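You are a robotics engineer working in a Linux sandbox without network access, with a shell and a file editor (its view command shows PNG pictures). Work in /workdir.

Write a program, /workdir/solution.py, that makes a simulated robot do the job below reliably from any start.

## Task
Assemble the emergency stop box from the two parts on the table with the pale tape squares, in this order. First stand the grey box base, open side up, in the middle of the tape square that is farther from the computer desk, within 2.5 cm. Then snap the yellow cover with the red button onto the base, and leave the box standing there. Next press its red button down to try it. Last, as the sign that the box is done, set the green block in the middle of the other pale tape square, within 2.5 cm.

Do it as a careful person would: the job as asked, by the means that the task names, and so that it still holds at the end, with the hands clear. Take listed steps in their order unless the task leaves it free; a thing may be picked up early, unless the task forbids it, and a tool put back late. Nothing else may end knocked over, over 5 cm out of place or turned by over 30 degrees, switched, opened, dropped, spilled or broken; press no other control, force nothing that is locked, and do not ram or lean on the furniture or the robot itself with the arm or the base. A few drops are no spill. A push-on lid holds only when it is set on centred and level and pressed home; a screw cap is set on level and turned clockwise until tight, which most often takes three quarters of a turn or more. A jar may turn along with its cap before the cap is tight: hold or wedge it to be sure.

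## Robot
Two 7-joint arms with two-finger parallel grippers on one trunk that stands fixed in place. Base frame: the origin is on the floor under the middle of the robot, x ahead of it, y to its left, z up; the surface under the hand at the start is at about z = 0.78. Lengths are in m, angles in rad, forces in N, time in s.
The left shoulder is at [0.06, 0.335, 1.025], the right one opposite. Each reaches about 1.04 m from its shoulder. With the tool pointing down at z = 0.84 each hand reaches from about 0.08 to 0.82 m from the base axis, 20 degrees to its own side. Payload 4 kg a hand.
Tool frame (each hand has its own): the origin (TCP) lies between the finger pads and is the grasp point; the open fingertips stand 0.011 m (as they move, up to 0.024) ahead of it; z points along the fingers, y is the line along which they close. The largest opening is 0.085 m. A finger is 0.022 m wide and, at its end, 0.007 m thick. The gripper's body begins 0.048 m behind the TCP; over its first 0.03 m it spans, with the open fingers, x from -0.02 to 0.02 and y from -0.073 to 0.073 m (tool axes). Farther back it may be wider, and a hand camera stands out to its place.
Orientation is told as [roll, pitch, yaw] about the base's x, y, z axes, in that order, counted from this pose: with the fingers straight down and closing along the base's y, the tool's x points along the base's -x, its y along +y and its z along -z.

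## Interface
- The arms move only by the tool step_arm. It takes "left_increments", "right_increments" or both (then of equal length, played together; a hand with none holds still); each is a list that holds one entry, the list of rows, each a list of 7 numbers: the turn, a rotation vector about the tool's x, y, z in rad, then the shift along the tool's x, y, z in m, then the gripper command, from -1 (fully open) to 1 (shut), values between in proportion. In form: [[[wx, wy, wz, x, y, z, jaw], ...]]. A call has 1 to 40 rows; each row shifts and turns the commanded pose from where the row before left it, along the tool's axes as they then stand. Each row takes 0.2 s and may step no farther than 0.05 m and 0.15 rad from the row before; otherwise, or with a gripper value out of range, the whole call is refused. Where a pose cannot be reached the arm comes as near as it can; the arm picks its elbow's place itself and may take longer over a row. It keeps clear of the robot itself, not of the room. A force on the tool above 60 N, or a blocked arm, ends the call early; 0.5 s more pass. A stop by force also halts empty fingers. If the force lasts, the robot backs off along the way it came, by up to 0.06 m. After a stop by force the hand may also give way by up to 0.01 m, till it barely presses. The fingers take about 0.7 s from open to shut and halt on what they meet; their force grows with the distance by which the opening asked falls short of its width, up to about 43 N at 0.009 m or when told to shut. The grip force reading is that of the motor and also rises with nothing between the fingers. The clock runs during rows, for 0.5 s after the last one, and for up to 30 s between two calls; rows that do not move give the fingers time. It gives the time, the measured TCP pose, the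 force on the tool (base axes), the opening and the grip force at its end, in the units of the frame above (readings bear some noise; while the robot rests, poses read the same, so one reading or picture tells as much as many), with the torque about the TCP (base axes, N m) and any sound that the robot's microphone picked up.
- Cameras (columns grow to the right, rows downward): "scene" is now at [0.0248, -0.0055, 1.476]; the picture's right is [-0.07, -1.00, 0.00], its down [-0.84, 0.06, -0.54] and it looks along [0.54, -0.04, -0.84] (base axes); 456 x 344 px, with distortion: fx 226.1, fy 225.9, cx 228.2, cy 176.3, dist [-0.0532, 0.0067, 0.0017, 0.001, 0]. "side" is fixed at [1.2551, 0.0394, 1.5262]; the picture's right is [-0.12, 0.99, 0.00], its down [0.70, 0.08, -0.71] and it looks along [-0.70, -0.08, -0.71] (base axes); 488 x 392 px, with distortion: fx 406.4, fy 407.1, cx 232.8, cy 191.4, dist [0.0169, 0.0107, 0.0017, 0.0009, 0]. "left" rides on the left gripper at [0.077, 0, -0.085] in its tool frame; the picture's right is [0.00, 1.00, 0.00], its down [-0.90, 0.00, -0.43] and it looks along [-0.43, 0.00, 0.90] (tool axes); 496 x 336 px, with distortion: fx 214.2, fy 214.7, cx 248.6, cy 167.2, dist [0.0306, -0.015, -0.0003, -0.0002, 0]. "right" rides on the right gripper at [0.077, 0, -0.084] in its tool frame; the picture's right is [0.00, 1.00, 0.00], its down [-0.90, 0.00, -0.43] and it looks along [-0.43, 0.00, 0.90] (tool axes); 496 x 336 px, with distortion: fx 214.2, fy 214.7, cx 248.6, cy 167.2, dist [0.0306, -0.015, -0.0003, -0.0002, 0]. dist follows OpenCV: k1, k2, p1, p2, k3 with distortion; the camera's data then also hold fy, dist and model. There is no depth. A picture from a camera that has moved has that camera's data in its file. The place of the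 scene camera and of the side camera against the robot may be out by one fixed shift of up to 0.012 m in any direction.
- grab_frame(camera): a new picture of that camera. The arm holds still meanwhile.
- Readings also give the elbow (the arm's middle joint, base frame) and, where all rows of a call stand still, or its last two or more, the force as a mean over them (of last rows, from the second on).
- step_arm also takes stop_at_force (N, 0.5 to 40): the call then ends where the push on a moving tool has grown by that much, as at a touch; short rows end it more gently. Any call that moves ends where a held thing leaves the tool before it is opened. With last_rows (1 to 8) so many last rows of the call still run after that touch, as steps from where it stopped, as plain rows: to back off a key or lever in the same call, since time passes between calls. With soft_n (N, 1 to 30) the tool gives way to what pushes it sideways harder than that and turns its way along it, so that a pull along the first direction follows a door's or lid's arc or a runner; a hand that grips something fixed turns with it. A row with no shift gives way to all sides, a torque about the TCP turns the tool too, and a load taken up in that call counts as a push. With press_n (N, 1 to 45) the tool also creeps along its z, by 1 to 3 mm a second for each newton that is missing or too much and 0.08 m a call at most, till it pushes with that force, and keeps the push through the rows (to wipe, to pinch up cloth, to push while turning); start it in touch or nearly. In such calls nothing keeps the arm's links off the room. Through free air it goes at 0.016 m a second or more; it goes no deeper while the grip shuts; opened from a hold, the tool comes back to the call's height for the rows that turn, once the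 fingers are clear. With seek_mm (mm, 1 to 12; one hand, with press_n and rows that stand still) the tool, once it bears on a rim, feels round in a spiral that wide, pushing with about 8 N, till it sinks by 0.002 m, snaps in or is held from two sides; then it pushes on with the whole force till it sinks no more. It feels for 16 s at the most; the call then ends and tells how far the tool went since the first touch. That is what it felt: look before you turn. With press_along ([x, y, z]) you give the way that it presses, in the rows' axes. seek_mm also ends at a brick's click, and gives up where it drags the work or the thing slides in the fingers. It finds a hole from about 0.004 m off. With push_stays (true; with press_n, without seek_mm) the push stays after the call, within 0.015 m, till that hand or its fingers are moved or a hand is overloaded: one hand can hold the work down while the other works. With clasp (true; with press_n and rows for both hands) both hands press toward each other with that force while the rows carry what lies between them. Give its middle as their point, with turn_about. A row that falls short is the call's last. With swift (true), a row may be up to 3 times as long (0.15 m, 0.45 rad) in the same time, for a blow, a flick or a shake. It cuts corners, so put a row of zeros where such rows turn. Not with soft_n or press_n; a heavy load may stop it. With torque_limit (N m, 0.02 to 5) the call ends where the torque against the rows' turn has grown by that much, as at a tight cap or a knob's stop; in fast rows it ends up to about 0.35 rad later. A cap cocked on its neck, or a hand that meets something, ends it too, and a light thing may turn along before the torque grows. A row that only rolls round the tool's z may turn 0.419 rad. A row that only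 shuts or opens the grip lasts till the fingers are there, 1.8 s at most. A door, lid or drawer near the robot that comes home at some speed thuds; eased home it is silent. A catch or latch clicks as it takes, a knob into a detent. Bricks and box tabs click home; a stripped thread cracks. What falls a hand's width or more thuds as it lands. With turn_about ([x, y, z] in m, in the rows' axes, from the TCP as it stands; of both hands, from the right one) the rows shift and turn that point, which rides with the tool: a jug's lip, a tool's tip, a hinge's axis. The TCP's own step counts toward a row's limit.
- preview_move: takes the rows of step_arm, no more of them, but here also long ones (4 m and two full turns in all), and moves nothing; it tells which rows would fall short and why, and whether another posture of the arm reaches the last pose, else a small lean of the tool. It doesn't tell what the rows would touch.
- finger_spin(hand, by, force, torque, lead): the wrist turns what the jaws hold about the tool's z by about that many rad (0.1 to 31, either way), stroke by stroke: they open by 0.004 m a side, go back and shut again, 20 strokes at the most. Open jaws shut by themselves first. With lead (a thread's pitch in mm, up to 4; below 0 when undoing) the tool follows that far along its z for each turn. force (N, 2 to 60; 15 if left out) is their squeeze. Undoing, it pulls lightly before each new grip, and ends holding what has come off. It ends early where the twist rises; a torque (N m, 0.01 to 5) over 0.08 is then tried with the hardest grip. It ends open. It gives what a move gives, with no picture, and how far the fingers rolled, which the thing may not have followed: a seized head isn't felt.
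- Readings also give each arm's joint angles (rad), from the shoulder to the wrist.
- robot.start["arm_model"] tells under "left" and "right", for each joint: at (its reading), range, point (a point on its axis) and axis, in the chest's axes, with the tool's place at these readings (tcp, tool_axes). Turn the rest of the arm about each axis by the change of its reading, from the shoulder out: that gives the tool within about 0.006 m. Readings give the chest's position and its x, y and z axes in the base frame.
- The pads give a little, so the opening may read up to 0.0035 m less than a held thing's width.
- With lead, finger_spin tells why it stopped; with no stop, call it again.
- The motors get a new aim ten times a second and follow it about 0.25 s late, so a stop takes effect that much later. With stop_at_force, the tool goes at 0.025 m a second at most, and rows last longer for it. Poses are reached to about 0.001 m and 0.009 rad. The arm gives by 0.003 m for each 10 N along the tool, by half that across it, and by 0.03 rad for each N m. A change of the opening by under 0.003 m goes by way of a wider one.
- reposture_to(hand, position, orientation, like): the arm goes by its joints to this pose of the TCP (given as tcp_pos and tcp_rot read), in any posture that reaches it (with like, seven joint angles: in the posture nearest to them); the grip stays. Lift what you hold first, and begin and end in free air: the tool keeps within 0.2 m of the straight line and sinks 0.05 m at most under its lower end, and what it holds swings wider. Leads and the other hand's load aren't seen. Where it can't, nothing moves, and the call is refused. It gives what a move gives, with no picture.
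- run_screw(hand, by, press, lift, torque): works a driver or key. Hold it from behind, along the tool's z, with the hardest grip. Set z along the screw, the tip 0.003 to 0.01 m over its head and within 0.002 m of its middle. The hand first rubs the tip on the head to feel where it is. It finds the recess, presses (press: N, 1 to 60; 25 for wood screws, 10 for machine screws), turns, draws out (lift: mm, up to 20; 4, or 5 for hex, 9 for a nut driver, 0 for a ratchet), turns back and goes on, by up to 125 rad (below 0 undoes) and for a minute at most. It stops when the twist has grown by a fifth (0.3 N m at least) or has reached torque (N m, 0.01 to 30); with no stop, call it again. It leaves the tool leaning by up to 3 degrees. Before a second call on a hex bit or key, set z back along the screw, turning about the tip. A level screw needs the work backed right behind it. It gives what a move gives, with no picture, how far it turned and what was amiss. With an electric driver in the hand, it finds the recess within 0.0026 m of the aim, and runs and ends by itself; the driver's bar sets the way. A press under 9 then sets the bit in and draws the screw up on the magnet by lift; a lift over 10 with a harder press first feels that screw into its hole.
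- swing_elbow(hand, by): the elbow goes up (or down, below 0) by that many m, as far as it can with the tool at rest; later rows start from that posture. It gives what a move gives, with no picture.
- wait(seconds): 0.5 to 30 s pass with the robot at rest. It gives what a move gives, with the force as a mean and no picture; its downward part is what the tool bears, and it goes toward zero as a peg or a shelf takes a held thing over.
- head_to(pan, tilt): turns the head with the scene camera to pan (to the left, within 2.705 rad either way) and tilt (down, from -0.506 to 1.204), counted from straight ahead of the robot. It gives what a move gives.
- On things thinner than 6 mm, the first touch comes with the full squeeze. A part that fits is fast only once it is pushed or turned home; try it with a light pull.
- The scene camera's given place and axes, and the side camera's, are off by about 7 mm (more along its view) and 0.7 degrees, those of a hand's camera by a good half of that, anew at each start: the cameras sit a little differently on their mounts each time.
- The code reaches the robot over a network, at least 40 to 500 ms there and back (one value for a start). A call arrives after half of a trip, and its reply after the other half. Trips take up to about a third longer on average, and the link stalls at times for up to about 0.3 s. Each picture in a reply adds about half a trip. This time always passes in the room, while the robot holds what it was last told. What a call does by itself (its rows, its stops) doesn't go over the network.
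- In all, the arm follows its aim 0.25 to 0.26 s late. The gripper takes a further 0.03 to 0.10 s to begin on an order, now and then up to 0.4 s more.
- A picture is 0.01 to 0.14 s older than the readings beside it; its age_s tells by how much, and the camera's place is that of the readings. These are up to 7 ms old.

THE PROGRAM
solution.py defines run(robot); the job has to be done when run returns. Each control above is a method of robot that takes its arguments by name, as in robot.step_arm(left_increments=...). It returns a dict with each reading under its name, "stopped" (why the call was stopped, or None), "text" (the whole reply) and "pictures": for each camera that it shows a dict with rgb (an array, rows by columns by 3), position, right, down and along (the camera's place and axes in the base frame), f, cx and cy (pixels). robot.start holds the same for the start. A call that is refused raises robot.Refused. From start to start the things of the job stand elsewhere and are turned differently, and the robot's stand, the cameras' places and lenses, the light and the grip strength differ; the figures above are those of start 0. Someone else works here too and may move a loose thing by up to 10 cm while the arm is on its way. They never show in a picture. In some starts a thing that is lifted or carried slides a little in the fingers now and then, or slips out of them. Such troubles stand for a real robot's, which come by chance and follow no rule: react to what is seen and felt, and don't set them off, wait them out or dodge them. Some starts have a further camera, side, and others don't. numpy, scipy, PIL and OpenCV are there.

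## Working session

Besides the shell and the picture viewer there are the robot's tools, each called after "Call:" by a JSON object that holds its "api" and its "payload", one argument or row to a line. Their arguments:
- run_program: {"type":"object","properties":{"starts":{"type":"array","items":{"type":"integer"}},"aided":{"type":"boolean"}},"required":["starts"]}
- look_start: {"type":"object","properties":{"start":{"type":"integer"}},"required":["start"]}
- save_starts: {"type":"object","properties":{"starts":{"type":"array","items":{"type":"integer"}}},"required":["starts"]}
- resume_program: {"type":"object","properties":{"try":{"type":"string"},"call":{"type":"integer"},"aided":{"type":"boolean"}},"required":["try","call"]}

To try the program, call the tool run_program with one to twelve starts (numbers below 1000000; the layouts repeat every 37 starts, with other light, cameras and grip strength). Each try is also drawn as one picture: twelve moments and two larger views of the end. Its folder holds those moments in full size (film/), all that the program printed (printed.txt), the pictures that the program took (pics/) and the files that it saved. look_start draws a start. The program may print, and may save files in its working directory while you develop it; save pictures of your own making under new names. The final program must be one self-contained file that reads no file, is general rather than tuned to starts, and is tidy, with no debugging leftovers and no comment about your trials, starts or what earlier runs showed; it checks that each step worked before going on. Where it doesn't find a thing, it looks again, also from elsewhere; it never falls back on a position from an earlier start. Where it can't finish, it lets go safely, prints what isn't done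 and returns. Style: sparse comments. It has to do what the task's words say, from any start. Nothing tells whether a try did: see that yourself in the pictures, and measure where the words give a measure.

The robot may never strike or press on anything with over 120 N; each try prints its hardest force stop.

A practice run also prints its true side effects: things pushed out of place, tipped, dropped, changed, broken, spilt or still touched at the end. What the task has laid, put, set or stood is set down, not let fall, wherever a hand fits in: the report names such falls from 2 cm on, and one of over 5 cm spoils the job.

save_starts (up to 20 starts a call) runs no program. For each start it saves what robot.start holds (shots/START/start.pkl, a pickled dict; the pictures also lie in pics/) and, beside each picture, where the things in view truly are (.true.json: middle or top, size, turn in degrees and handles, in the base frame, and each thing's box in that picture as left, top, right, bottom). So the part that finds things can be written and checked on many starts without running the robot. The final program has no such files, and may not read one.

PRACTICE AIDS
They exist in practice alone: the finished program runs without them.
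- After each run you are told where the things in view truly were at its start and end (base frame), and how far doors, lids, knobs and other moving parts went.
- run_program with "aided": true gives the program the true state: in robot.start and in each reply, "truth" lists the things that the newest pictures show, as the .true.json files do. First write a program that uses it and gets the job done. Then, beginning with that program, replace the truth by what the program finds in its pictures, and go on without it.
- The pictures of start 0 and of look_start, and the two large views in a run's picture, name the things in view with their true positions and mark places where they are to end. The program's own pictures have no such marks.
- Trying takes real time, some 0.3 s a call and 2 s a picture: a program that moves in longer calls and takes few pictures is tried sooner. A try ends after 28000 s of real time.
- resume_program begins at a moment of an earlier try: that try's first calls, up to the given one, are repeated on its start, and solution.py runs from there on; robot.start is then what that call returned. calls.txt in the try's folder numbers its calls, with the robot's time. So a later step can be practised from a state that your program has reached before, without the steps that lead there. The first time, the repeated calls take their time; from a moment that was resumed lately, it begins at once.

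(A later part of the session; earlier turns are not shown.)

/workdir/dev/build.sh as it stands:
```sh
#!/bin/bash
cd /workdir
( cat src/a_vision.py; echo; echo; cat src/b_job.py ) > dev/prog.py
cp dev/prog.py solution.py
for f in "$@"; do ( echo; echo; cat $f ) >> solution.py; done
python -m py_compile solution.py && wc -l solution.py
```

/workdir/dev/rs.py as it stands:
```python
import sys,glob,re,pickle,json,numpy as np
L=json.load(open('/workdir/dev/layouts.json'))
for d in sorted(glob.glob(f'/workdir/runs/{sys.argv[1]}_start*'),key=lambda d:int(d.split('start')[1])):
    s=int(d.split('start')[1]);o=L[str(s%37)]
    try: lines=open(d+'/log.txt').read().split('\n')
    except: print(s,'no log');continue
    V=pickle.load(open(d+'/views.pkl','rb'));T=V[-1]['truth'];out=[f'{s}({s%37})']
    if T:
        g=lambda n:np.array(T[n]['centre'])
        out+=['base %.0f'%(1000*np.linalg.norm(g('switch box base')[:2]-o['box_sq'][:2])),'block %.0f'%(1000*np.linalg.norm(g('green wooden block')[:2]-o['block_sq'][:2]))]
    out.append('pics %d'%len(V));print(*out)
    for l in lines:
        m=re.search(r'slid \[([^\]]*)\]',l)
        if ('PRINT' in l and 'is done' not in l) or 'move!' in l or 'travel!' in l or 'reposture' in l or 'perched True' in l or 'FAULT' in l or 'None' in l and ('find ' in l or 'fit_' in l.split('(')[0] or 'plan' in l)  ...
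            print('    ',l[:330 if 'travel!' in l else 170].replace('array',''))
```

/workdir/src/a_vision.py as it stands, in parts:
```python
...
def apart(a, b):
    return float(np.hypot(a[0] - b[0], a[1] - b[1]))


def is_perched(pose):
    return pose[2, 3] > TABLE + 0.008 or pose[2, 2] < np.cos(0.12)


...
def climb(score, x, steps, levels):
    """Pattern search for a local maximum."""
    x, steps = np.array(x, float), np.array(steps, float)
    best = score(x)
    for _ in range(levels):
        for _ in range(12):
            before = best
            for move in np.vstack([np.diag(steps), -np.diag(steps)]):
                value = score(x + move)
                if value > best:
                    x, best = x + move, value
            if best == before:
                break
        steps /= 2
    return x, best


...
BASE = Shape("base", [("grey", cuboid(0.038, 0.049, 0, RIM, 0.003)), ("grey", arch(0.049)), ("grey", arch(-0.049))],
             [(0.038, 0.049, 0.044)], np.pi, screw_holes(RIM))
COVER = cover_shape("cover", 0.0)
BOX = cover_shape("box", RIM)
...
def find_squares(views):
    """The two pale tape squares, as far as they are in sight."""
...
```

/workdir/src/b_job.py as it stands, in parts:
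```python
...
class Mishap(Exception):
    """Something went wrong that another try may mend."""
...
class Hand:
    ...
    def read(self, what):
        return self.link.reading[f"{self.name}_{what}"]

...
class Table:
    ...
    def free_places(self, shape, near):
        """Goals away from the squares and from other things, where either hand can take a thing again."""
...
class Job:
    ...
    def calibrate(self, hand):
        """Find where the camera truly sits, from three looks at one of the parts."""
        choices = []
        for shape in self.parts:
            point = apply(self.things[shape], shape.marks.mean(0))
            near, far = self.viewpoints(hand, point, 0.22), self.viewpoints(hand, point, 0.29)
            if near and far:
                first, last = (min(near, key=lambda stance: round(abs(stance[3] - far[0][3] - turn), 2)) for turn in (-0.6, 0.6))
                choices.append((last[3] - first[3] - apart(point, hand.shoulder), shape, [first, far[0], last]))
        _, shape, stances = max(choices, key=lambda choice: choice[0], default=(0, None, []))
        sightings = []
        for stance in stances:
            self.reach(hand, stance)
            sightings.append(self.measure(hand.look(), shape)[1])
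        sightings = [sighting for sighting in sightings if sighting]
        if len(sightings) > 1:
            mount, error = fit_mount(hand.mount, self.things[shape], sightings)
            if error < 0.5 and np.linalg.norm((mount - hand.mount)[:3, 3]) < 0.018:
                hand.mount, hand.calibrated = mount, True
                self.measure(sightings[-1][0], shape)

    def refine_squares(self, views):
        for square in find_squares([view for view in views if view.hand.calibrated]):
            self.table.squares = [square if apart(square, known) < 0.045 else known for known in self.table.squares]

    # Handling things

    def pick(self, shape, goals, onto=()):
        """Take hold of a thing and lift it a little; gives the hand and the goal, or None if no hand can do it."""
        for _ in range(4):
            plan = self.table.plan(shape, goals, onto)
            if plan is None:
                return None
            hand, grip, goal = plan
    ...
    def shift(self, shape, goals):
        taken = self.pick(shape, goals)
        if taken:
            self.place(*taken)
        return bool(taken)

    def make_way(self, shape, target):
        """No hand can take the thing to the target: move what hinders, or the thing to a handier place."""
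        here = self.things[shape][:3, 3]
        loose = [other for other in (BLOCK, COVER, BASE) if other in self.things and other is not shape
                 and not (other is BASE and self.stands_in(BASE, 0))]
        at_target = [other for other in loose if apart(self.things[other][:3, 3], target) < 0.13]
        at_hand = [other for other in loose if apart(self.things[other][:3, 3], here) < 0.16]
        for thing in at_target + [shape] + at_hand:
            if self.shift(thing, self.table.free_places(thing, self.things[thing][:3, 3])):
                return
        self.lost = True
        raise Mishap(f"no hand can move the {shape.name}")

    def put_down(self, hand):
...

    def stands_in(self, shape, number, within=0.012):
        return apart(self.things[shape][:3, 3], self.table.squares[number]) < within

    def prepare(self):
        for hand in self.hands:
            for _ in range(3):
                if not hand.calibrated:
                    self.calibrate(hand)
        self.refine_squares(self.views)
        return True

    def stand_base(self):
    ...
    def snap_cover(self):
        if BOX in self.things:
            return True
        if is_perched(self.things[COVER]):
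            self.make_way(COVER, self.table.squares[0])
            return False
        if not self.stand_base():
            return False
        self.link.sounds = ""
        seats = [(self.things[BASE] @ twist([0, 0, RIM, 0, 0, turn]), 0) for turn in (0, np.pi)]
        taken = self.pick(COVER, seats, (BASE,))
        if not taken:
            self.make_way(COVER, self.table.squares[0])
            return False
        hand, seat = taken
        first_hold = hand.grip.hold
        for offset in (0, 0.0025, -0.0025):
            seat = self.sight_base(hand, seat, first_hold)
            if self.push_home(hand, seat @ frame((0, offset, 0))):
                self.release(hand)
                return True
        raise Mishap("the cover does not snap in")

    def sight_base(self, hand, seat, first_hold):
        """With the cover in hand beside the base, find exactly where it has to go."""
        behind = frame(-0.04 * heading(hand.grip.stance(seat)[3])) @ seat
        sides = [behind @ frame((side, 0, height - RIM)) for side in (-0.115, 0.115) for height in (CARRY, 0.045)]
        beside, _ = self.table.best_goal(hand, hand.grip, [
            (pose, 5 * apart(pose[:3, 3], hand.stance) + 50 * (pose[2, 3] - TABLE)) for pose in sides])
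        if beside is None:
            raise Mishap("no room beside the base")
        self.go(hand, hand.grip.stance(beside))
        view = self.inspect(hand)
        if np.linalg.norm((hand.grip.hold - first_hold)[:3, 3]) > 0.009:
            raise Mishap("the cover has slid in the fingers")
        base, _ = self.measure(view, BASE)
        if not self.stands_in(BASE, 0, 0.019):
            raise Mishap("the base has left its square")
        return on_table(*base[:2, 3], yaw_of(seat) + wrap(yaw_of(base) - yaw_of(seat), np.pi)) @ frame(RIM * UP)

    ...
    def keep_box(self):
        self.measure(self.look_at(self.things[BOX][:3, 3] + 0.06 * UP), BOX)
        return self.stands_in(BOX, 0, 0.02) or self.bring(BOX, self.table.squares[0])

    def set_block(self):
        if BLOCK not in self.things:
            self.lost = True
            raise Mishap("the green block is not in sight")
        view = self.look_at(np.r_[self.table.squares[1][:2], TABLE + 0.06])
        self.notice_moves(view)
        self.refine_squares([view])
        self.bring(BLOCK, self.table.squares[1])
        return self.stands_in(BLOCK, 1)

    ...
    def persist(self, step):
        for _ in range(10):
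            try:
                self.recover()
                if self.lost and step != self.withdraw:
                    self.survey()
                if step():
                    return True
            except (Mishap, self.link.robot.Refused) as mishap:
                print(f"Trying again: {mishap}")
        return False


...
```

Call:
{"api": "run_program", "payload": {
  "starts": [0,6,7,8,9,12,15,16],
  "aided": true
}}

```text
start 0: the program ran to its end; ended at 331 s after 230 calls; force stops 0; side effects: none; picture: runs/016_start0/film.png
truly, at the start (base frame, m): switch box base middle [0.518, -0.04, 0.802], turned -148.0 degrees; near tape square top [0.731, -0.213, 0.78], turned 0.0 degrees; red stop button middle [0.57, -0.27, 0.845], slid to 0.0 (shut 0.0, open 0.004); green wooden block middle [0.899, 0.188, 0.797], turned -136.0 degrees; far tape square top [0.568, 0.095, 0.78], turned 0.0 degrees; contact actuator middle [0.518, -0.04, 0.808], slid to -0.0 (shut 0.0, open 0.004); switch box cover middle [0.57, -0.27, 0.803], turned 0.0 degrees
truly, at the end (base frame, m): switch box base middle [0.726, -0.209, 0.802], turned -113.0 degrees; near tape square top [0.731, -0.213, 0.78], turned 0.0 degrees; red stop button middle [0.726, -0.209, 0.859], slid to 0.0044 (shut 0.0, open 0.004); green wooden block middle [0.568, 0.098, 0.797], turned 154.0 degrees; far tape square top [0.568, 0.095, 0.78], turned 0.0 degrees; orange wooden block middle [0.527, -0.606, 0.802], turned -7.0 degrees; white wooden block middle [0.591, -0.604, 0.802], turned 5.0 degrees; yellow wooden block middle [0.525, -0.676, 0.802], turned 4.0 degrees; block tray middle [0.605, -0.64, 0.793], turned 0.0 degrees; yellow wooden block middle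 [0.76, -0.515, 0.797], turned 22.0 degrees; switch box cover middle [0.726, -0.209, 0.822], turned 66.0 degrees
truly, parts that move: red stop button slides from 0 (shut) to 4 (open) mm: 0 at the start, 0 to 4.5 on the way, 4.4 at the end; contact actuator slides from 0 (shut) to 4 (open) mm: -0 at the start, -0 to -0 on the way, -0 at the end; pendant enabling bar slides from 0 (shut) to 2 (open) mm: -0 at the start, -0 to -0 on the way, -0 at the end; pendant store key slides from 0 (shut) to 2 (open) mm: -0 at the start, -0 to -0 on the way, -0 at the end; pendant speed key slides from 0 (shut) to 2 (open) mm: -0 at the start, -0 to -0 on the way, -0 at the end
layout 0 ('cover', 0, 0, 0.04)
 157.7 PRINT Trying again: the cover is not held as it should be
 330.7 PRINT The job is done.

start 6: the program ran to its end; ended at 307 s after 232 calls; force stops 0; side effects: none; picture: runs/016_start6/film.png
truly, at the start (base frame, m): switch box base middle [0.722, 0.126, 0.802], turned -141.0 degrees; near tape square top [0.831, -0.113, 0.78], turned 0.0 degrees; red stop button middle [0.67, -0.17, 0.845], slid to 0.0 (shut 0.0, open 0.004); green wooden block middle [0.768, 0.015, 0.797], turned -128.0 degrees; far tape square top [0.668, 0.195, 0.78], turned 0.0 degrees; switch box cover middle [0.67, -0.17, 0.803], turned 0.0 degrees; contact actuator middle [0.722, 0.126, 0.808], slid to -0.0 (shut 0.0, open 0.004)
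truly, at the end (base frame, m): switch box base middle [0.829, -0.116, 0.802], turned -108.0 degrees; near tape square top [0.831, -0.113, 0.78], turned 0.0 degrees; red stop button middle [0.829, -0.116, 0.859], slid to 0.0045 (shut 0.0, open 0.004); green wooden block middle [0.668, 0.197, 0.797], turned -135.0 degrees; far tape square top [0.668, 0.195, 0.78], turned 0.0 degrees; orange wooden block middle [0.627, -0.506, 0.802], turned -7.0 degrees; yellow wooden block middle [0.625, -0.576, 0.802], turned 4.0 degrees; white wooden block middle [0.691, -0.504, 0.802], turned 5.0 degrees; block tray middle [0.705, -0.54, 0.793], turned 0.0 degrees
truly, parts that move: red stop button slides from 0 (shut) to 4 (open) mm: 0 at the start, 0 to 4.5 on the way, 4.5 at the end; contact actuator slides from 0 (shut) to 4 (open) mm: -0 at the start, -0 to 3.5 on the way, 3.4 at the end
layout 6 ('cover', 0.008, 0, 0.04)
 156.4 PRINT Trying again: the cover is not held as it should be
 307.2 PRINT The job is done.

start 7: the program ran to its end; ended at 395 s after 231 calls; force stops 0; side effects: none; picture: runs/016_start7/film.png
truly, at the start (base frame, m): switch box base middle [0.617, 0.162, 0.802], turned -122.0 degrees; near tape square top [0.781, -0.063, 0.78], turned 0.0 degrees; red stop button middle [0.62, -0.12, 0.845], slid to 0.0 (shut 0.0, open 0.004); green wooden block middle [0.876, 0.338, 0.797], turned 26.0 degrees; far tape square top [0.618, 0.245, 0.78], turned 0.0 degrees; switch box cover middle [0.62, -0.12, 0.803], turned 0.0 degrees; contact actuator middle [0.617, 0.162, 0.808], slid to -0.0 (shut 0.0, open 0.004); orange wooden block middle [0.577, -0.456, 0.802], turned -7.0 degrees; white wooden block middle [0.641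, -0.454, 0.802], turned 5.0 degrees; yellow wooden block middle [0.575, -0.526, 0.802], turned 4.0 degrees; block tray middle [0.655, -0.49, 0.793], turned 0.0 degrees; yellow wooden block middle [0.81, -0.365, 0.797], turned 22.0 degrees
truly, at the end (base frame, m): switch box base middle [0.774, -0.05, 0.802], turned -132.0 degrees; near tape square top [0.781, -0.063, 0.78], turned 0.0 degrees; red stop button middle [0.774, -0.05, 0.859], slid to 0.0045 (shut 0.0, open 0.004); green wooden block middle [0.617, 0.246, 0.797], turned 30.0 degrees; far tape square top [0.618, 0.245, 0.78], turned 0.0 degrees; orange wooden block middle [0.577, -0.456, 0.802], turned -7.0 degrees; yellow wooden block middle [0.575, -0.526, 0.802], turned 4.0 degrees; white wooden block middle [0.641, -0.454, 0.802], turned 5.0 degrees; block tray middle [0.655, -0.49, 0.793], turned 0.0 degrees; blue wooden block middle [0.815, -0.535, 0.797], turned 40.0 degrees; yellow wooden block middle [0.81, -0.365, 0.797], turned 22.0 degrees
truly, parts that move: red stop button slides from 0 (shut) to 4 (open) mm: 0 at the start, 0 to 4.5 on the way, 4.5 at the end; contact actuator slides from 0 (shut) to 4 (open) mm: -0 at the start, -0 to -0 on the way, -0 at the end; pendant enabling bar slides from 0 (shut) to 2 (open) mm: -0 at the start, -0 to -0 on the way, -0 at the end
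layout 7 ('cover', 0.025, 0, 0.038)
 190.0 PRINT Trying again: the cover is not held as it should be
 394.5 PRINT The job is done.

start 8: the program ran to its end; ended at 397 s after 289 calls; force stops 0; side effects: none; picture: runs/016_start8/film.png
truly, at the start (base frame, m): switch box base middle [0.73, 0.063, 0.802], turned 163.0 degrees; near tape square top [0.781, -0.163, 0.78], turned 0.0 degrees; red stop button middle [0.62, -0.22, 0.845], slid to 0.0 (shut 0.0, open 0.004); green wooden block middle [0.851, 0.221, 0.797], turned -17.0 degrees; far tape square top [0.618, 0.145, 0.78], turned 0.0 degrees; switch box cover middle [0.62, -0.22, 0.803], turned 0.0 degrees; orange wooden block middle [0.577, -0.556, 0.802], turned -7.0 degrees; white wooden block middle [0.641, -0.554, 0.802], turned 5.0 degrees
truly, at the end (base frame, m): switch box base middle [0.778, -0.159, 0.802], turned -90.0 degrees; near tape square top [0.781, -0.163, 0.78], turned 0.0 degrees; red stop button middle [0.778, -0.159, 0.859], slid to 0.0044 (shut 0.0, open 0.004); green wooden block middle [0.618, 0.148, 0.797], turned -45.0 degrees; far tape square top [0.618, 0.145, 0.78], turned 0.0 degrees; orange wooden block middle [0.577, -0.556, 0.802], turned -7.0 degrees; white wooden block middle [0.641, -0.554, 0.802], turned 5.0 degrees; yellow wooden block middle [0.575, -0.626, 0.802], turned 4.0 degrees; block tray middle [0.655, -0.59, 0.793], turned 0.0 degrees; yellow wooden block middle [0.81, -0.465, 0.797], turned 22.0 degrees
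truly, parts that move: red stop button slides from 0 (shut) to 4 (open) mm: 0 at the start, 0 to 4.5 on the way, 4.4 at the end; contact actuator slides from 0 (shut) to 4 (open) mm: -0 at the start, -0 to 3.5 on the way, 3.4 at the end; pendant enabling bar slides from 0 (shut) to 2 (open) mm: -0 at the start, -0 to -0 on the way, -0 at the end; pendant speed key slides from 0 (shut) to 2 (open) mm: -0 at the start, -0 to -0 on the way, -0 at the end; pendant home key slides from 0 (shut) to 2 (open) mm: -0 at the start, -0 to -0 on the way, -0 at the end
layout 8 ('cover', -0.05, 0, 0.035)
 157.1 PRINT Trying again: the cover is not held as it should be
 397.0 PRINT The job is done.

start 9: the program ran to its end; ended at 405 s after 231 calls; force stops 0; side effects: none; picture: runs/016_start9/film.png
truly, at the start (base frame, m): switch box base middle [0.875, -0.115, 0.802], turned -47.0 degrees; near tape square top [0.781, -0.063, 0.78], turned 0.0 degrees; red stop button middle [0.62, -0.12, 0.845], slid to 0.0 (shut 0.0, open 0.004); green wooden block middle [0.725, 0.189, 0.797], turned 164.0 degrees; far tape square top [0.618, 0.245, 0.78], turned 0.0 degrees; switch box cover middle [0.62, -0.12, 0.803], turned 0.0 degrees; orange wooden block middle [0.577, -0.456, 0.802], turned -7.0 degrees; white wooden block middle [0.641, -0.454, 0.802], turned 5.0 degrees
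truly, at the end (base frame, m): switch box base middle [0.777, -0.06, 0.802], turned -106.0 degrees; near tape square top [0.781, -0.063, 0.78], turned 0.0 degrees; red stop button middle [0.777, -0.06, 0.859], slid to 0.0045 (shut 0.0, open 0.004); green wooden block middle [0.62, 0.247, 0.797], turned -150.0 degrees; far tape square top [0.618, 0.245, 0.78], turned 0.0 degrees; orange wooden block middle [0.577, -0.456, 0.802], turned -7.0 degrees; yellow wooden block middle [0.575, -0.526, 0.802], turned 4.0 degrees; white wooden block middle [0.641, -0.454, 0.802], turned 5.0 degrees; block tray middle [0.655, -0.49, 0.793], turned 0.0 degrees; blue wooden block middle [0.815, -0.535, 0.797], turned 40.0 degrees; yellow wooden block middle [0.81, -0.365, 0.797], turned 22.0 degrees
truly, parts that move: red stop button slides from 0 (shut) to 4 (open) mm: 0 at the start, 0 to 4.5 on the way, 4.5 at the end; contact actuator slides from 0 (shut) to 4 (open) mm: -0 at the start, -0 to 3.5 on the way, 3.4 at the end; pendant enabling bar slides from 0 (shut) to 2 (open) mm: -0 at the start, -0 to -0 on the way, -0 at the end
layout 9 ('cover', 0.07, 0, 0.032)
 193.4 PRINT Trying again: the cover is not held as it should be
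 404.5 PRINT The job is done.

start 12: the program ran to its end; ended at 351 s after 276 calls; force stops 0; side effects: none; picture: runs/016_start12/film.png
truly, at the start (base frame, m): switch box base middle [0.597, 0.052, 0.802], turned 14.0 degrees; near tape square top [0.831, -0.113, 0.78], turned 0.0 degrees; red stop button middle [0.67, -0.17, 0.845], slid to 0.0 (shut 0.0, open 0.004); green wooden block middle [0.853, 0.19, 0.797], turned -82.0 degrees; far tape square top [0.668, 0.195, 0.78], turned 0.0 degrees; switch box cover middle [0.67, -0.17, 0.803], turned 0.0 degrees; contact actuator middle [0.597, 0.052, 0.808], slid to -0.0 (shut 0.0, open 0.004); orange wooden block middle [0.627, -0.506, 0.802], turned -7.0 degrees; white wooden block middle [0.691, -0.504, 0.802], turned 5.0 degrees; yellow wooden block middle [0.625, -0.576, 0.802], turned 4.0 degrees
truly, at the end (base frame, m): switch box base middle [0.816, -0.098, 0.802], turned -60.0 degrees; near tape square top [0.831, -0.113, 0.78], turned 0.0 degrees; red stop button middle [0.816, -0.098, 0.859], slid to 0.0044 (shut 0.0, open 0.004); green wooden block middle [0.67, 0.198, 0.797], turned -135.0 degrees; far tape square top [0.668, 0.195, 0.78], turned 0.0 degrees; orange wooden block middle [0.627, -0.506, 0.802], turned -7.0 degrees; yellow wooden block middle [0.625, -0.576, 0.802], turned 4.0 degrees; white wooden block middle [0.691, -0.504, 0.802], turned 5.0 degrees; block tray middle [0.705, -0.54, 0.793], turned 0.0 degrees
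truly, parts that move: red stop button slides from 0 (shut) to 4 (open) mm: 0 at the start, 0 to 4.5 on the way, 4.4 at the end; contact actuator slides from 0 (shut) to 4 (open) mm: -0 at the start, -0 to 3.5 on the way, 3.4 at the end
layout 12 ('cover', 0, 0, 0.027)
 101.2 PRINT Trying again: stopped in row 14 (right hand): the held thing left the tool; the commanded pose is now the measured one
 169.3 PRINT Trying again: the cover is not held as it should be
 351.3 PRINT The job is done.

start 15: the program ran to its end; ended at 388 s after 281 calls; force stops 0; side effects: none; picture: runs/016_start15/film.png
truly, at the start (base frame, m): switch box base middle [0.672, 0.092, 0.802], turned 157.0 degrees; near tape square top [0.831, -0.063, 0.78], turned 0.0 degrees; red stop button middle [0.67, -0.12, 0.845], slid to 0.0 (shut 0.0, open 0.004); green wooden block middle [0.805, 0.285, 0.797], turned 161.0 degrees; far tape square top [0.668, 0.245, 0.78], turned 0.0 degrees; switch box cover middle [0.67, -0.12, 0.803], turned 0.0 degrees; orange wooden block middle [0.627, -0.456, 0.802], turned -7.0 degrees
truly, at the end (base frame, m): switch box base middle [0.829, -0.029, 0.802], turned 120.0 degrees; near tape square top [0.831, -0.063, 0.78], turned 0.0 degrees; red stop button middle [0.829, -0.029, 0.859], slid to 0.0044 (shut 0.0, open 0.004); green wooden block middle [0.669, 0.248, 0.797], turned -150.0 degrees; far tape square top [0.668, 0.245, 0.78], turned 0.0 degrees; orange wooden block middle [0.627, -0.456, 0.802], turned -7.0 degrees; yellow wooden block middle [0.625, -0.526, 0.802], turned 4.0 degrees; white wooden block middle [0.691, -0.454, 0.802], turned 5.0 degrees; block tray middle [0.705, -0.49, 0.793],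 turned 0.0 degrees
truly, parts that move: red stop button slides from 0 (shut) to 4 (open) mm: 0 at the start, 0 to 4.5 on the way, 4.4 at the end; contact actuator slides from 0 (shut) to 4 (open) mm: -0 at the start, -0 to 3.5 on the way, 3.4 at the end; pendant enabling bar slides from 0 (shut) to 2 (open) mm: -0 at the start, -0 to -0 on the way, -0 at the end
layout 15 ('cover', -0.035, 0, 0.036)
 110.2 PRINT Trying again: the base is not held as it should be
 184.4 PRINT Trying again: the cover is not held as it should be
 388.3 PRINT The job is done.

start 16: the program ran to its end; ended at 327 s after 226 calls; force stops 0; side effects: none; picture: runs/016_start16/film.png
truly, at the start (base frame, m): switch box base middle [0.712, -0.076, 0.802], turned -4.0 degrees; near tape square top [0.831, -0.163, 0.78], turned 0.0 degrees; red stop button middle [0.67, -0.22, 0.845], slid to 0.0 (shut 0.0, open 0.004); green wooden block middle [0.841, 0.178, 0.797], turned 85.0 degrees; far tape square top [0.668, 0.145, 0.78], turned 0.0 degrees; switch box cover middle [0.67, -0.22, 0.803], turned 0.0 degrees; orange wooden block middle [0.627, -0.556, 0.802], turned -7.0 degrees; contact actuator middle [0.712, -0.076, 0.808], slid to -0.0 (shut 0.0, open 0.004); white wooden block middle [0.691, -0.554, 0.802], turned 5.0 degrees
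truly, at the end (base frame, m): switch box base middle [0.83, -0.157, 0.802], turned -90.0 degrees; near tape square top [0.831, -0.163, 0.78], turned 0.0 degrees; red stop button middle [0.83, -0.157, 0.859], slid to 0.0045 (shut 0.0, open 0.004); green wooden block middle [0.669, 0.146, 0.797], turned 105.0 degrees; far tape square top [0.668, 0.145, 0.78], turned 0.0 degrees; orange wooden block middle [0.627, -0.556, 0.802], turned -7.0 degrees; yellow wooden block middle [0.625, -0.626, 0.802], turned 4.0 degrees; white wooden block middle [0.691, -0.554, 0.802], turned 5.0 degrees; block tray middle [0.705, -0.59, 0.793], turned 0.0 degrees
truly, parts that move: red stop button slides from 0 (shut) to 4 (open) mm: 0 at the start, 0 to 4.5 on the way, 4.5 at the end; contact actuator slides from 0 (shut) to 4 (open) mm: -0 at the start, -0 to 3.5 on the way, 3.4 at the end; pendant enabling bar slides from 0 (shut) to 2 (open) mm: -0 at the start, -0 to -0 on the way, -0 at the end
layout 16 ('cover', 0.09, 0, 0.029)
 159.3 PRINT Trying again: the cover is not held as it should be
 326.6 PRINT The job is done.
```

```bash
cd /workdir; python3 dev/rs.py 016; for s in 15 12 7; do echo == $s;  sed 's/array//g; s/np.float64//g' runs/016_start$s/log.txt | grep "find_squares\|plan \|standing box\|fit_mount" | cut -c1-170; done
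```

```text
0(0) base 6 block 3 pics 36
      153.3 FAULT drop left [ 0.728 -0.209  0.839]
      157.7 fit_held cover #17 slid [-29.  -0.  28.] [ 0.    -0.013 -0.   ] (([-1. ,  0.9,  3.8]), 'tilt', 0, [0.72, -0.207, 0.822]) 0.86
      157.7 PRINT Trying again: the cover is not held as it should be
      165.7 fit_standing cover None None
      165.7 fit_perched True [ 0.719 -0.206  0.796] 0.9992971862241797
      165.7 find base #18 None False
      175.9 fit_standing cover None None
      175.9 fit_perched True [ 0.719 -0.207  0.796] 0.9998437723782752
      175.9 find base #19 None False
      323.9 reposture left [-0.236, 0.304, 0.094, 1.386, -0.026, 1.452, 0.332]
6(6) base 4 block 2 pics 36
      152.1 FAULT drop right [ 0.825 -0.117  0.84 ]
      156.4 fit_held cover #17 slid [-21.5   0.   31.3] [-0.    -0.087  0.   ] (([-2.7, -8.8,  1.7]), 'tilt', 14, [0.824, -0.107, 0.823]) 0.74
      156.4 PRINT Trying again: the cover is not held as it should be
      163.3 fit_standing cover None None
      163.3 fit_perched True [ 0.823 -0.101  0.797] 0.9617314821875813
      163.3 find base #18 None False
      168.7 fit_standing cover None None
      168.7 fit_perched True [ 0.821 -0.101  0.798] 0.9689140425106754
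      168.7 find base #19 None False
7(7) base 15 block 1 pics 36
      185.3 FAULT drop left [ 0.796 -0.041  0.837]
      190.0 fit_held cover #17 slid [-39.   -0.   25.5] [-0.     0.025  0.   ] (([13.7,  5. , -8.3]), 'tilt', 15, [0.766, -0.032, 0.812]) 0.7
      190.0 PRINT Trying again: the cover is not held as it should be
      198.6 fit_standing cover None None
      198.6 fit_perched True [ 0.762 -0.039  0.789] 0.9581847515963338
      198.6 find base #18 None False
      204.8 fit_standing cover None None
      204.8 fit_perched True [ 0.762 -0.038  0.788] 0.9580397431512364
      204.8 find base #19 None False
      227.2 fit_held cover #21 slid [-7.3  0.  -6.6] [ 0.    -0.137 -0.   ] (([-1.9,  5.1, -6. ]), 'tilt', 11, [0.592, -0.006, 0.824]) 0.78
8(8) base 5 block 3 pics 45
      152.7 FAULT drop right [ 0.752 -0.117  0.834]
      157.1 fit_held cover #17 slid [-26.    0.   29.5] [0. 0. 0.] (([-3.2, 12.1,  9.9]), 'tilt', 14, [0.748, -0.133, 0.812]) 0.62
      157.1 PRINT Trying again: the cover is not held as it should be
      163.2 fit_perched True [ 0.749 -0.139  0.787] 0.9586475642179938
      170.7 fit_standing base None None
      206.9 fit_standing cover None None
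      206.9 fit_perched True [ 0.644 -0.072  0.788] 0.9541149883363972
      212.8 fit_standing cover None None
      212.8 fit_perched True [ 0.644 -0.073  0.789] 0.9654371524379429
9(9) base 5 block 3 pics 36
      188.2 FAULT drop left [0.795 0.008 0.832]
      193.4 fit_held cover #17 None
      193.4 PRINT Trying again: the cover is not held as it should be
      202.0 fit_standing cover None None
      202.0 fit_perched True [0.814 0.022 0.787] 0.9473464621669347
      209.4 fit_perched True [0.815 0.022 0.787] 0.9623480546216323
12(12) base 21 block 4 pics 44
      101.2    move! right [ 0.782 -0.084  0.824  0.759  0.501] 0.0161 stopped in row 14 (right hand): the held thing left the tool; the commanded pose is now the measured one
      101.2    travel! right [ 0.782 -0.084  0.824  0.759  0.501] [ 0.82  -0.113  0.821  0.524  0.5  ] [-0.045, 1.117, -0.686, 1.051, 0.534, 0.684, 0.248] every row is in reach
      101.2 PRINT Trying again: stopped in row 14 (right hand): the held thing left the tool; the commanded pose is now the measured one
      165.2 FAULT drop right [ 0.829 -0.108  0.825]
      169.3 fit_held cover #20 slid [-13.5   0.   29. ] [-0.     0.013  0.   ] (([-4.9,  7.9, -3.7]), 'tilt', 1, [0.836, -0.114, 0.823]) 0.6
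      169.3 PRINT Trying again: the cover is not held as it should be
      176.2 fit_standing cover None None
      176.2 fit_perched True [ 0.835 -0.115  0.798] 0.999687532550727
      176.2 find base #21 None False
      180.4 fit_standing cover None None
      180.4 fit_perched True [ 0.835 -0.115  0.796] 0.9996094055166245
      180.4 find base #22 None False
15(15) base 34 block 3 pics 45
      110.2 fit_held base #12 slid [ 6.  0. 28.] [0. 0. 0.] (([-1.2, -0.7, -0.1]), 'tilt', 0, [0.846, -0.05, 0.802]) 0.92
      110.2 PRINT Trying again: the base is not held as it should be
      179.8 FAULT drop right [ 0.81  -0.03   0.835]
      184.4 fit_held cover #21 slid [-36.8  -0.   25.1] [ 0.    0.05 -0.  ] (([ -4.7,  11.8, -14. ]), 'tilt', 15, [0.8, -0.051, 0.812]) 0.69
      184.4 PRINT Trying again: the cover is not held as it should be
      191.3 fit_perched True [ 0.804 -0.057  0.788] 0.9588787086431506
      191.3 find base #22 None False
      196.8 fit_perched True [ 0.805 -0.056  0.786] 0.962425197628238
      196.8 find base #23 None False
      216.4 fit_held cover #25 slid [-4.3  0.  -9.1] [-0.    -0.138  0.   ] (([-2.2,  4.3, -8.4]), 'tilt', 10, [0.594, -0.004, 0.826]) 0.77
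16(16) base 6 block 1 pics 37
      154.8 FAULT drop right [ 0.827 -0.252  0.826]
      159.3 fit_held cover #17 slid [-25.   0.  34.] [0. 0. 0.] (([-0.6,  0.8,  6.8]), 'tilt', 0, [0.822, -0.252, 0.803]) 0.84
      159.3 PRINT Trying again: the cover is not held as it should be
      166.1 plan cover None
== 15
  37.9 find_squares [0.668 0.248 0.   ] [ 0.83  -0.057 -0.03 ]
  65.1 fit_mount [ 1.283 -2.955  0.237] 0.13
  82.4 fit_mount [0.133 2.524 0.426] 0.09
  82.4 find_squares [0.67  0.246 0.   ] [ 0.828 -0.06  -0.045]
  82.4 plan base right [0.668 0.083 0.803 1.169 0.5  ] [ 0.819 -0.065  0.803  0.524  0.5  ] 0.0
 117.5 plan base right [ 0.837 -0.055  0.803  0.517  0.5  ] [ 0.819 -0.065  0.803  0.524  0.5  ] 0.0
 148.0 plan cover right [ 0.67  -0.139  0.815  1.569  0.5  ] [ 0.812 -0.07   0.834  0.518  0.5  ] 0.0
 191.3 plan cover right [ 0.79  -0.041  0.861  0.776  0.505] [ 0.6    0.     0.856 -0.     0.5  ] 8.0
 228.8 plan cover right [ 0.581 -0.004  0.815  0.178  0.5  ] [ 0.811 -0.07   0.834  0.519  0.5  ] 0.0
 270.7 fit_standing box (([ 0. , -1. , -0.5]), 'tilt', 0, [0.813, -0.055, 0.802]) 4
 274.4 fit_standing box (([-0.2, -0.7, -0.4]), 'tilt', 0, [0.813, -0.055, 0.802]) 4
 292.9 fit_standing box (([ 0.6, -0.6, -0.5]), 'tilt', 0, [0.813, -0.055, 0.802]) 4
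 302.5 find_squares [0.669 0.248 0.   ] [ 0.829 -0.029  0.   ]
 302.5 plan green block left [ 0.805  0.289  0.809 -0.26   0.5  ] [0.667 0.247 0.809 0.524 0.5  ] 0.0
 347.9 fit_standing box (([ 0.4, -0.8, -0.5]), 'tilt', 0, [0.813, -0.055, 0.802]) 4
 347.9 plan box right [ 0.799 -0.068  0.834  0.671  0.5  ] [ 0.813 -0.038  0.834  0.524  0.5  ] 0.0
 351.7 fit_standing box (([ 0.6, -0.9, -0.5]), 'tilt', 0, [0.813, -0.055, 0.802]) 4
 379.2 fit_standing box (([ 0.3, -0.3, -0.3]), 'tilt', 0, [0.829, -0.029, 0.802]) 4
 383.2 fit_standing box (([-0.1, -0.2, -0.3]), 'tilt', 0, [0.829, -0.029, 0.802]) 4
== 12
  34.4 find_squares [0.668 0.197 0.   ] [ 0.827 -0.103 -0.03 ]
  60.9 fit_mount [-0.768 -0.689 -4.743] 0.09
  76.7 fit_mount [ 2.883 -3.946  4.973] 0.1
  76.7 find_squares [0.669 0.197 0.   ] [ 0.829 -0.108 -0.03 ]
  76.7 plan base right [0.599 0.042 0.803 1.814 0.5  ] [ 0.82  -0.113  0.803  0.524  0.5  ] 0.0
 107.1 plan base right [ 0.795 -0.07   0.803  0.782  0.5  ] [ 0.82  -0.113  0.803  0.524  0.5  ] 0.0
 136.0 plan cover right [ 0.67  -0.189  0.815  1.565  0.5  ] [ 0.812 -0.119  0.834  0.52   0.5  ] 0.0
 176.2 plan cover right [ 0.836 -0.114  0.873  0.59   0.675] [ 0.6    0.     0.856 -0.     0.7  ] 8.2
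 207.1 plan cover right [0.581 0.    0.815 0.    0.5  ] [ 0.812 -0.119  0.834  0.522  0.5  ] 0.0
 245.5 fit_standing box (([ 0.1, -0.2, -0.3]), 'tilt', 0, [0.834, -0.115, 0.802]) 4
 249.3 fit_standing box (([ 0.1,  0.1, -0.4]), 'tilt', 0, [0.834, -0.115, 0.802]) 4
 266.0 fit_standing box (([ 0.4, -0.1, -0.3]), 'tilt', 0, [0.835, -0.114, 0.802]) 4
 273.9 find_squares [0.669 0.198 0.   ] [ 0.816 -0.098  3.08 ]
 273.9 plan green block left [0.85  0.19  0.809 0.12  0.5  ] [ 0.667  0.2    0.809 -0.785  0.5  ] 0.0
 315.5 fit_standing box (([ 0.3,  0.1, -0.4]), 'tilt', 0, [0.835, -0.114, 0.802]) 4
 315.5 plan box right [ 0.819 -0.124  0.834  0.57   0.5  ] [ 0.8   -0.108  0.834  0.524  0.5  ] 0.0
 318.8 fit_standing box (([ 0.8, -0.2, -0.4]), 'tilt', 0, [0.835, -0.114, 0.802]) 4
 343.2 fit_standing box (([ 0.1, -0.7, -0.5]), 'tilt', 0, [0.816, -0.098, 0.802]) 4
 346.6 fit_standing box (([-0.2, -0.3, -0.5]), 'tilt', 0, [0.816, -0.098, 0.802]) 4
== 7
  43.4 find_squares [ 0.779 -0.069 -0.015] [0.615 0.25  0.   ]
  77.1 fit_mount [-1.992 -3.059 13.454] 0.09
 100.1 fit_mount [1.913 4.747 8.268] 0.09
 100.1 find_squares [ 0.78  -0.059 -0.045] [0.619 0.247 0.03 ]
 100.1 plan base left [ 0.609  0.167  0.803 -0.558  0.6  ] [ 0.773 -0.052  0.803 -0.785  0.6  ] 0.29999999999999993
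 150.7 plan cover left [ 0.62  -0.101  0.815 -1.575  0.5  ] [ 0.766 -0.046  0.834 -0.782  0.5  ] 0.0
 198.6 plan cover left [ 0.775 -0.021  0.862 -0.651  0.521] [ 0.6    0.     0.856 -0.     0.5  ] 8.0
 243.1 plan cover left [ 0.582 -0.004  0.815  0.13   0.5  ] [ 0.765 -0.046  0.834 -0.784  0.5  ] 0.0
 293.8 fit_standing box (([ 0.1, -0.2,  0.4]), 'tilt', 0, [0.773, -0.05, 0.802]) 4
 305.0 fit_standing box (([ 0.2, -0.2, -0.1]), 'tilt', 0, [0.773, -0.05, 0.802]) 4
 325.4 fit_standing box (([-0.3, -0.3, -0.1]), 'tilt', 0, [0.774, -0.05, 0.802]) 4
 336.3 find_squares [0.619 0.246 0.   ]
 336.3 plan green block left [0.876 0.341 0.809 0.385 0.5  ] [0.617 0.245 0.809 0.524 0.5  ] 0.0
 389.4 fit_standing box (([-0.2, -0.1, -0.2]), 'tilt', 0, [0.774, -0.05, 0.802]) 4
```

```bash
cd /workdir; python3 - <<'E'
def rep(a,b):
    global s
    assert s.count(a)==1,(s.count(a),a)
    s=s.replace(a,b)
p='src/b_job.py'; s=open(p).read()
a=s.index("    def refine_squares"); b=s.index("    # Handling things")
s=s[:a]+'''    def refine_square(self, number, views):
        for square in find_squares([view for view in views if view.hand.calibrated]):
            if apart(square, self.table.squares[number]) < 0.045:
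                self.table.squares[number] = square

'''+s[b:]
rep("        self.refine_squares(self.views)\n","        for number in (0, 1):\n            self.refine_square(number, self.views)\n")
rep("self.refine_squares([view])","self.refine_square(1, [view])")
rep("self.stands_in(BASE, 0, 0.019)","self.stands_in(BASE, 0, 0.013)")
rep("self.stands_in(BOX, 0, 0.02)","self.stands_in(BOX, 0, 0.016)")
rep("within=0.012):","within=0.01):")
rep("[:3, 3]) < 0.018:","[:3, 3]) < 0.025:")
open(p,'w').write(s)
E
sed 's/array//g; s/np.float64//g' runs/016_start8/log.txt | awk '$1>162 && $1<262' | grep -v "set_jaw\|park" | cut -c1-170
```

```text
 163.2 find cover #18 (([-1. ,  6.5,  6.7]), 'tilt', 15, [0.747, -0.133, 0.812]) 0.71
 163.2 fit_standing cover (([-1.2,  3.6,  0.1]), 'tilt', 15, [0.747, -0.133, 0.812]) 3
 163.2 fit_perched True [ 0.749 -0.139  0.787] 0.9586475642179938
 163.2 find base #18 (([ 0. ,  0.5, -0.3]), 'tilt', 0, [0.789, -0.177, 0.802]) 0.6
 163.2 plan base right [ 0.748 -0.199  0.83  -1.     0.3  ] [ 0.647 -0.003  0.83   1.571  0.3  ] 5.2
 165.9 route right 1 [ 0.721 -0.157  0.915 -1.     0.3  ]
 170.7 find base #19 (([0. , 0. , 0.5]), 'tilt', 0, [0.789, -0.177, 0.802]) 0.69
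 170.7 fit_standing base None None
 176.8    move right 3 False [ 0.748 -0.201  0.831 -0.988  0.3  ] err [-0.    -0.001  0.    -0.002  0.   ] F [-0.4, -1.2, -0.2] q [0.356, 1.086, 0.136, 0.794, 0.183, 1.19
 178.0 preclose base #20 0.75
 181.0 route right 3 [ 0.647 -0.003  0.848  1.571  0.3  ] [[ 0.698 -0.242  0.848  0.292  0.303]
 190.1 fit_held base #21 slid [-1.9  0.  -0.1] [ 0.    -0.004 -0.001] (([0.6, 0.1, 0.4]), 'tilt', 0, [0.599, -0.002, 0.82]) 0.92
 194.1    move right 2.5 True [ 0.648 -0.001  0.83   1.568  0.304] err [0.001 0.    0.012 0.    0.004] F [-0.4, 0.5, -0.1] q [0.086, 1.108, -0.782, 1.011, 0.475, 1.065, 0
 195.3 lower -0.0002
 201.9 find base #22 (([0. , 0. , 1.1]), 'tilt', 0, [0.601, 0.0, 0.802]) 0.87
 201.9 fit_standing base (([-0.3, -0.6,  0. ]), 'tilt', 0, [0.601, 0.0, 0.802]) 3
 201.9 plan cover right [ 0.743 -0.118  0.86   1.158  0.281] [ 0.64  -0.2    0.856  0.785  0.5  ] 8.0
 203.8 route right 1 [ 0.723 -0.164  0.915  1.158  0.281]
 206.9 find cover #23 (([-9. , -2. ,  3.3]), 'tilt', 15, [0.64, -0.077, 0.812]) 0.65
 206.9 fit_standing cover None None
 206.9 fit_perched True [ 0.644 -0.072  0.788] 0.9541149883363972
 206.9 plan cover right [ 0.626 -0.087  0.86   0.047  0.754] [ 0.64  -0.2    0.856  0.785  0.5  ] 8.0
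 206.9 route right 1 [ 0.576 -0.089  0.915  0.047  0.754]
 212.8 find cover #24 (([ 1. , -2. , -1.8]), 'tilt', 15, [0.64, -0.077, 0.812]) 0.76
 212.8 fit_standing cover None None
 212.8 fit_perched True [ 0.644 -0.073  0.789] 0.9654371524379429
 218.3    move right 3 False [ 0.631 -0.087  0.863  0.027  0.681] err [-0.     0.001  0.001 -0.001 -0.002] F [-0.4, 0.1, 0.3] q [0.918, 0.709, 0.536, 1.859, 0.168, 0.052,
 220.3 preclose cover #25 0.88
 224.8 route right 2 [ 0.64  -0.2    0.874  0.785  0.5  ] [[ 0.64  -0.2    0.913  0.785  0.5  ]
 230.0 fit_held cover #26 slid [3.4 0.  1.7] [-0.    0.05  0.  ] (([ 7.4, -2.4,  1.9]), 'tilt', 8, [0.635, -0.195, 0.82]) 0.76
 233.5    move right 2.5 True [ 0.639 -0.198  0.863  0.786  0.447] err [-0.001  0.002  0.019  0.002  0.002] F [0.2, -0.3, -0.4] q [-0.342, 0.78, -0.693, 1.653, 0.41, 0.49
 234.6 lower 0.0074
 240.4 find cover #27 (([0.5, 0. , 0.5]), 'tilt', 0, [0.636, -0.199, 0.803]) 0.94
 240.4 fit_standing cover (([ 0.5,  0.4, -0.1]), 'tilt', 0, [0.636, -0.199, 0.803]) 4
 240.4 plan base right [ 0.591 -0.001  0.803  0.     0.5  ] [ 0.768 -0.159  0.803  0.     0.5  ] 0.0
 240.4 route right 1 [ 0.541 -0.001  0.915  0.     0.5  ]
 245.7 find base #28 (([-0.5,  0. ,  0.3]), 'tilt', 0, [0.601, 0.0, 0.802]) 0.96
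 245.7 fit_standing base (([-0.4, -0.4, -0.1]), 'tilt', 0, [0.601, 0.0, 0.802]) 4
 254.4    move right 3 False [ 0.591  0.002  0.803 -0.     0.498] err [ 0.     0.002  0.     0.001 -0.002] F [0.2, 0.7, 0.6] q [0.859, 0.815, 0.237, 1.637, 0.449, 0.358, 
 256.4 preclose base #29 0.93
 260.0 route right 3 [ 0.768 -0.159  0.821  0.     0.5  ] [[ 0.59  -0.002  0.821  0.001  0.499]
```

```bash
cd /workdir; python3 - <<'E'
def rep(a,b):
    global s
    assert s.count(a)==1,(s.count(a),a)
    s=s.replace(a,b)
p='src/b_job.py'; s=open(p).read()
rep('''    def make_way(self''','''    def set_aside(self, shape):
        return self.shift(shape, self.table.free_places(shape, self.things[shape][:3, 3]))

    def make_way(self''')
rep('''        for thing in at_target + [shape] + at_hand:
            if self.shift(thing, self.table.free_places(thing, self.things[thing][:3, 3])):
                return
        self.lost = True
        raise Mishap(f"no hand can move the {shape.name}")
''','''        if not any(self.set_aside(thing) for thing in at_target + [shape] + at_hand):
            self.lost = True
            raise Mishap(f"no hand can move the {shape.name}")
''')
rep('''        if is_perched(self.things[COVER]):
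            self.make_way(COVER, self.table.squares[0])
            return False
        if not self.stand_base():
''','''        if is_perched(self.things[COVER]) and self.set_aside(COVER) or not self.stand_base():
''')
rep("for _ in range(10):\n            try:","for _ in range(12):\n            try:")
rep("self.stands_in(BASE, 0))]","self.stands_in(BASE, 0, 0.02))]")
open(p,'w').write(s)
E
dev/build.sh dev/log.py
```

```text
1342 solution.py
```

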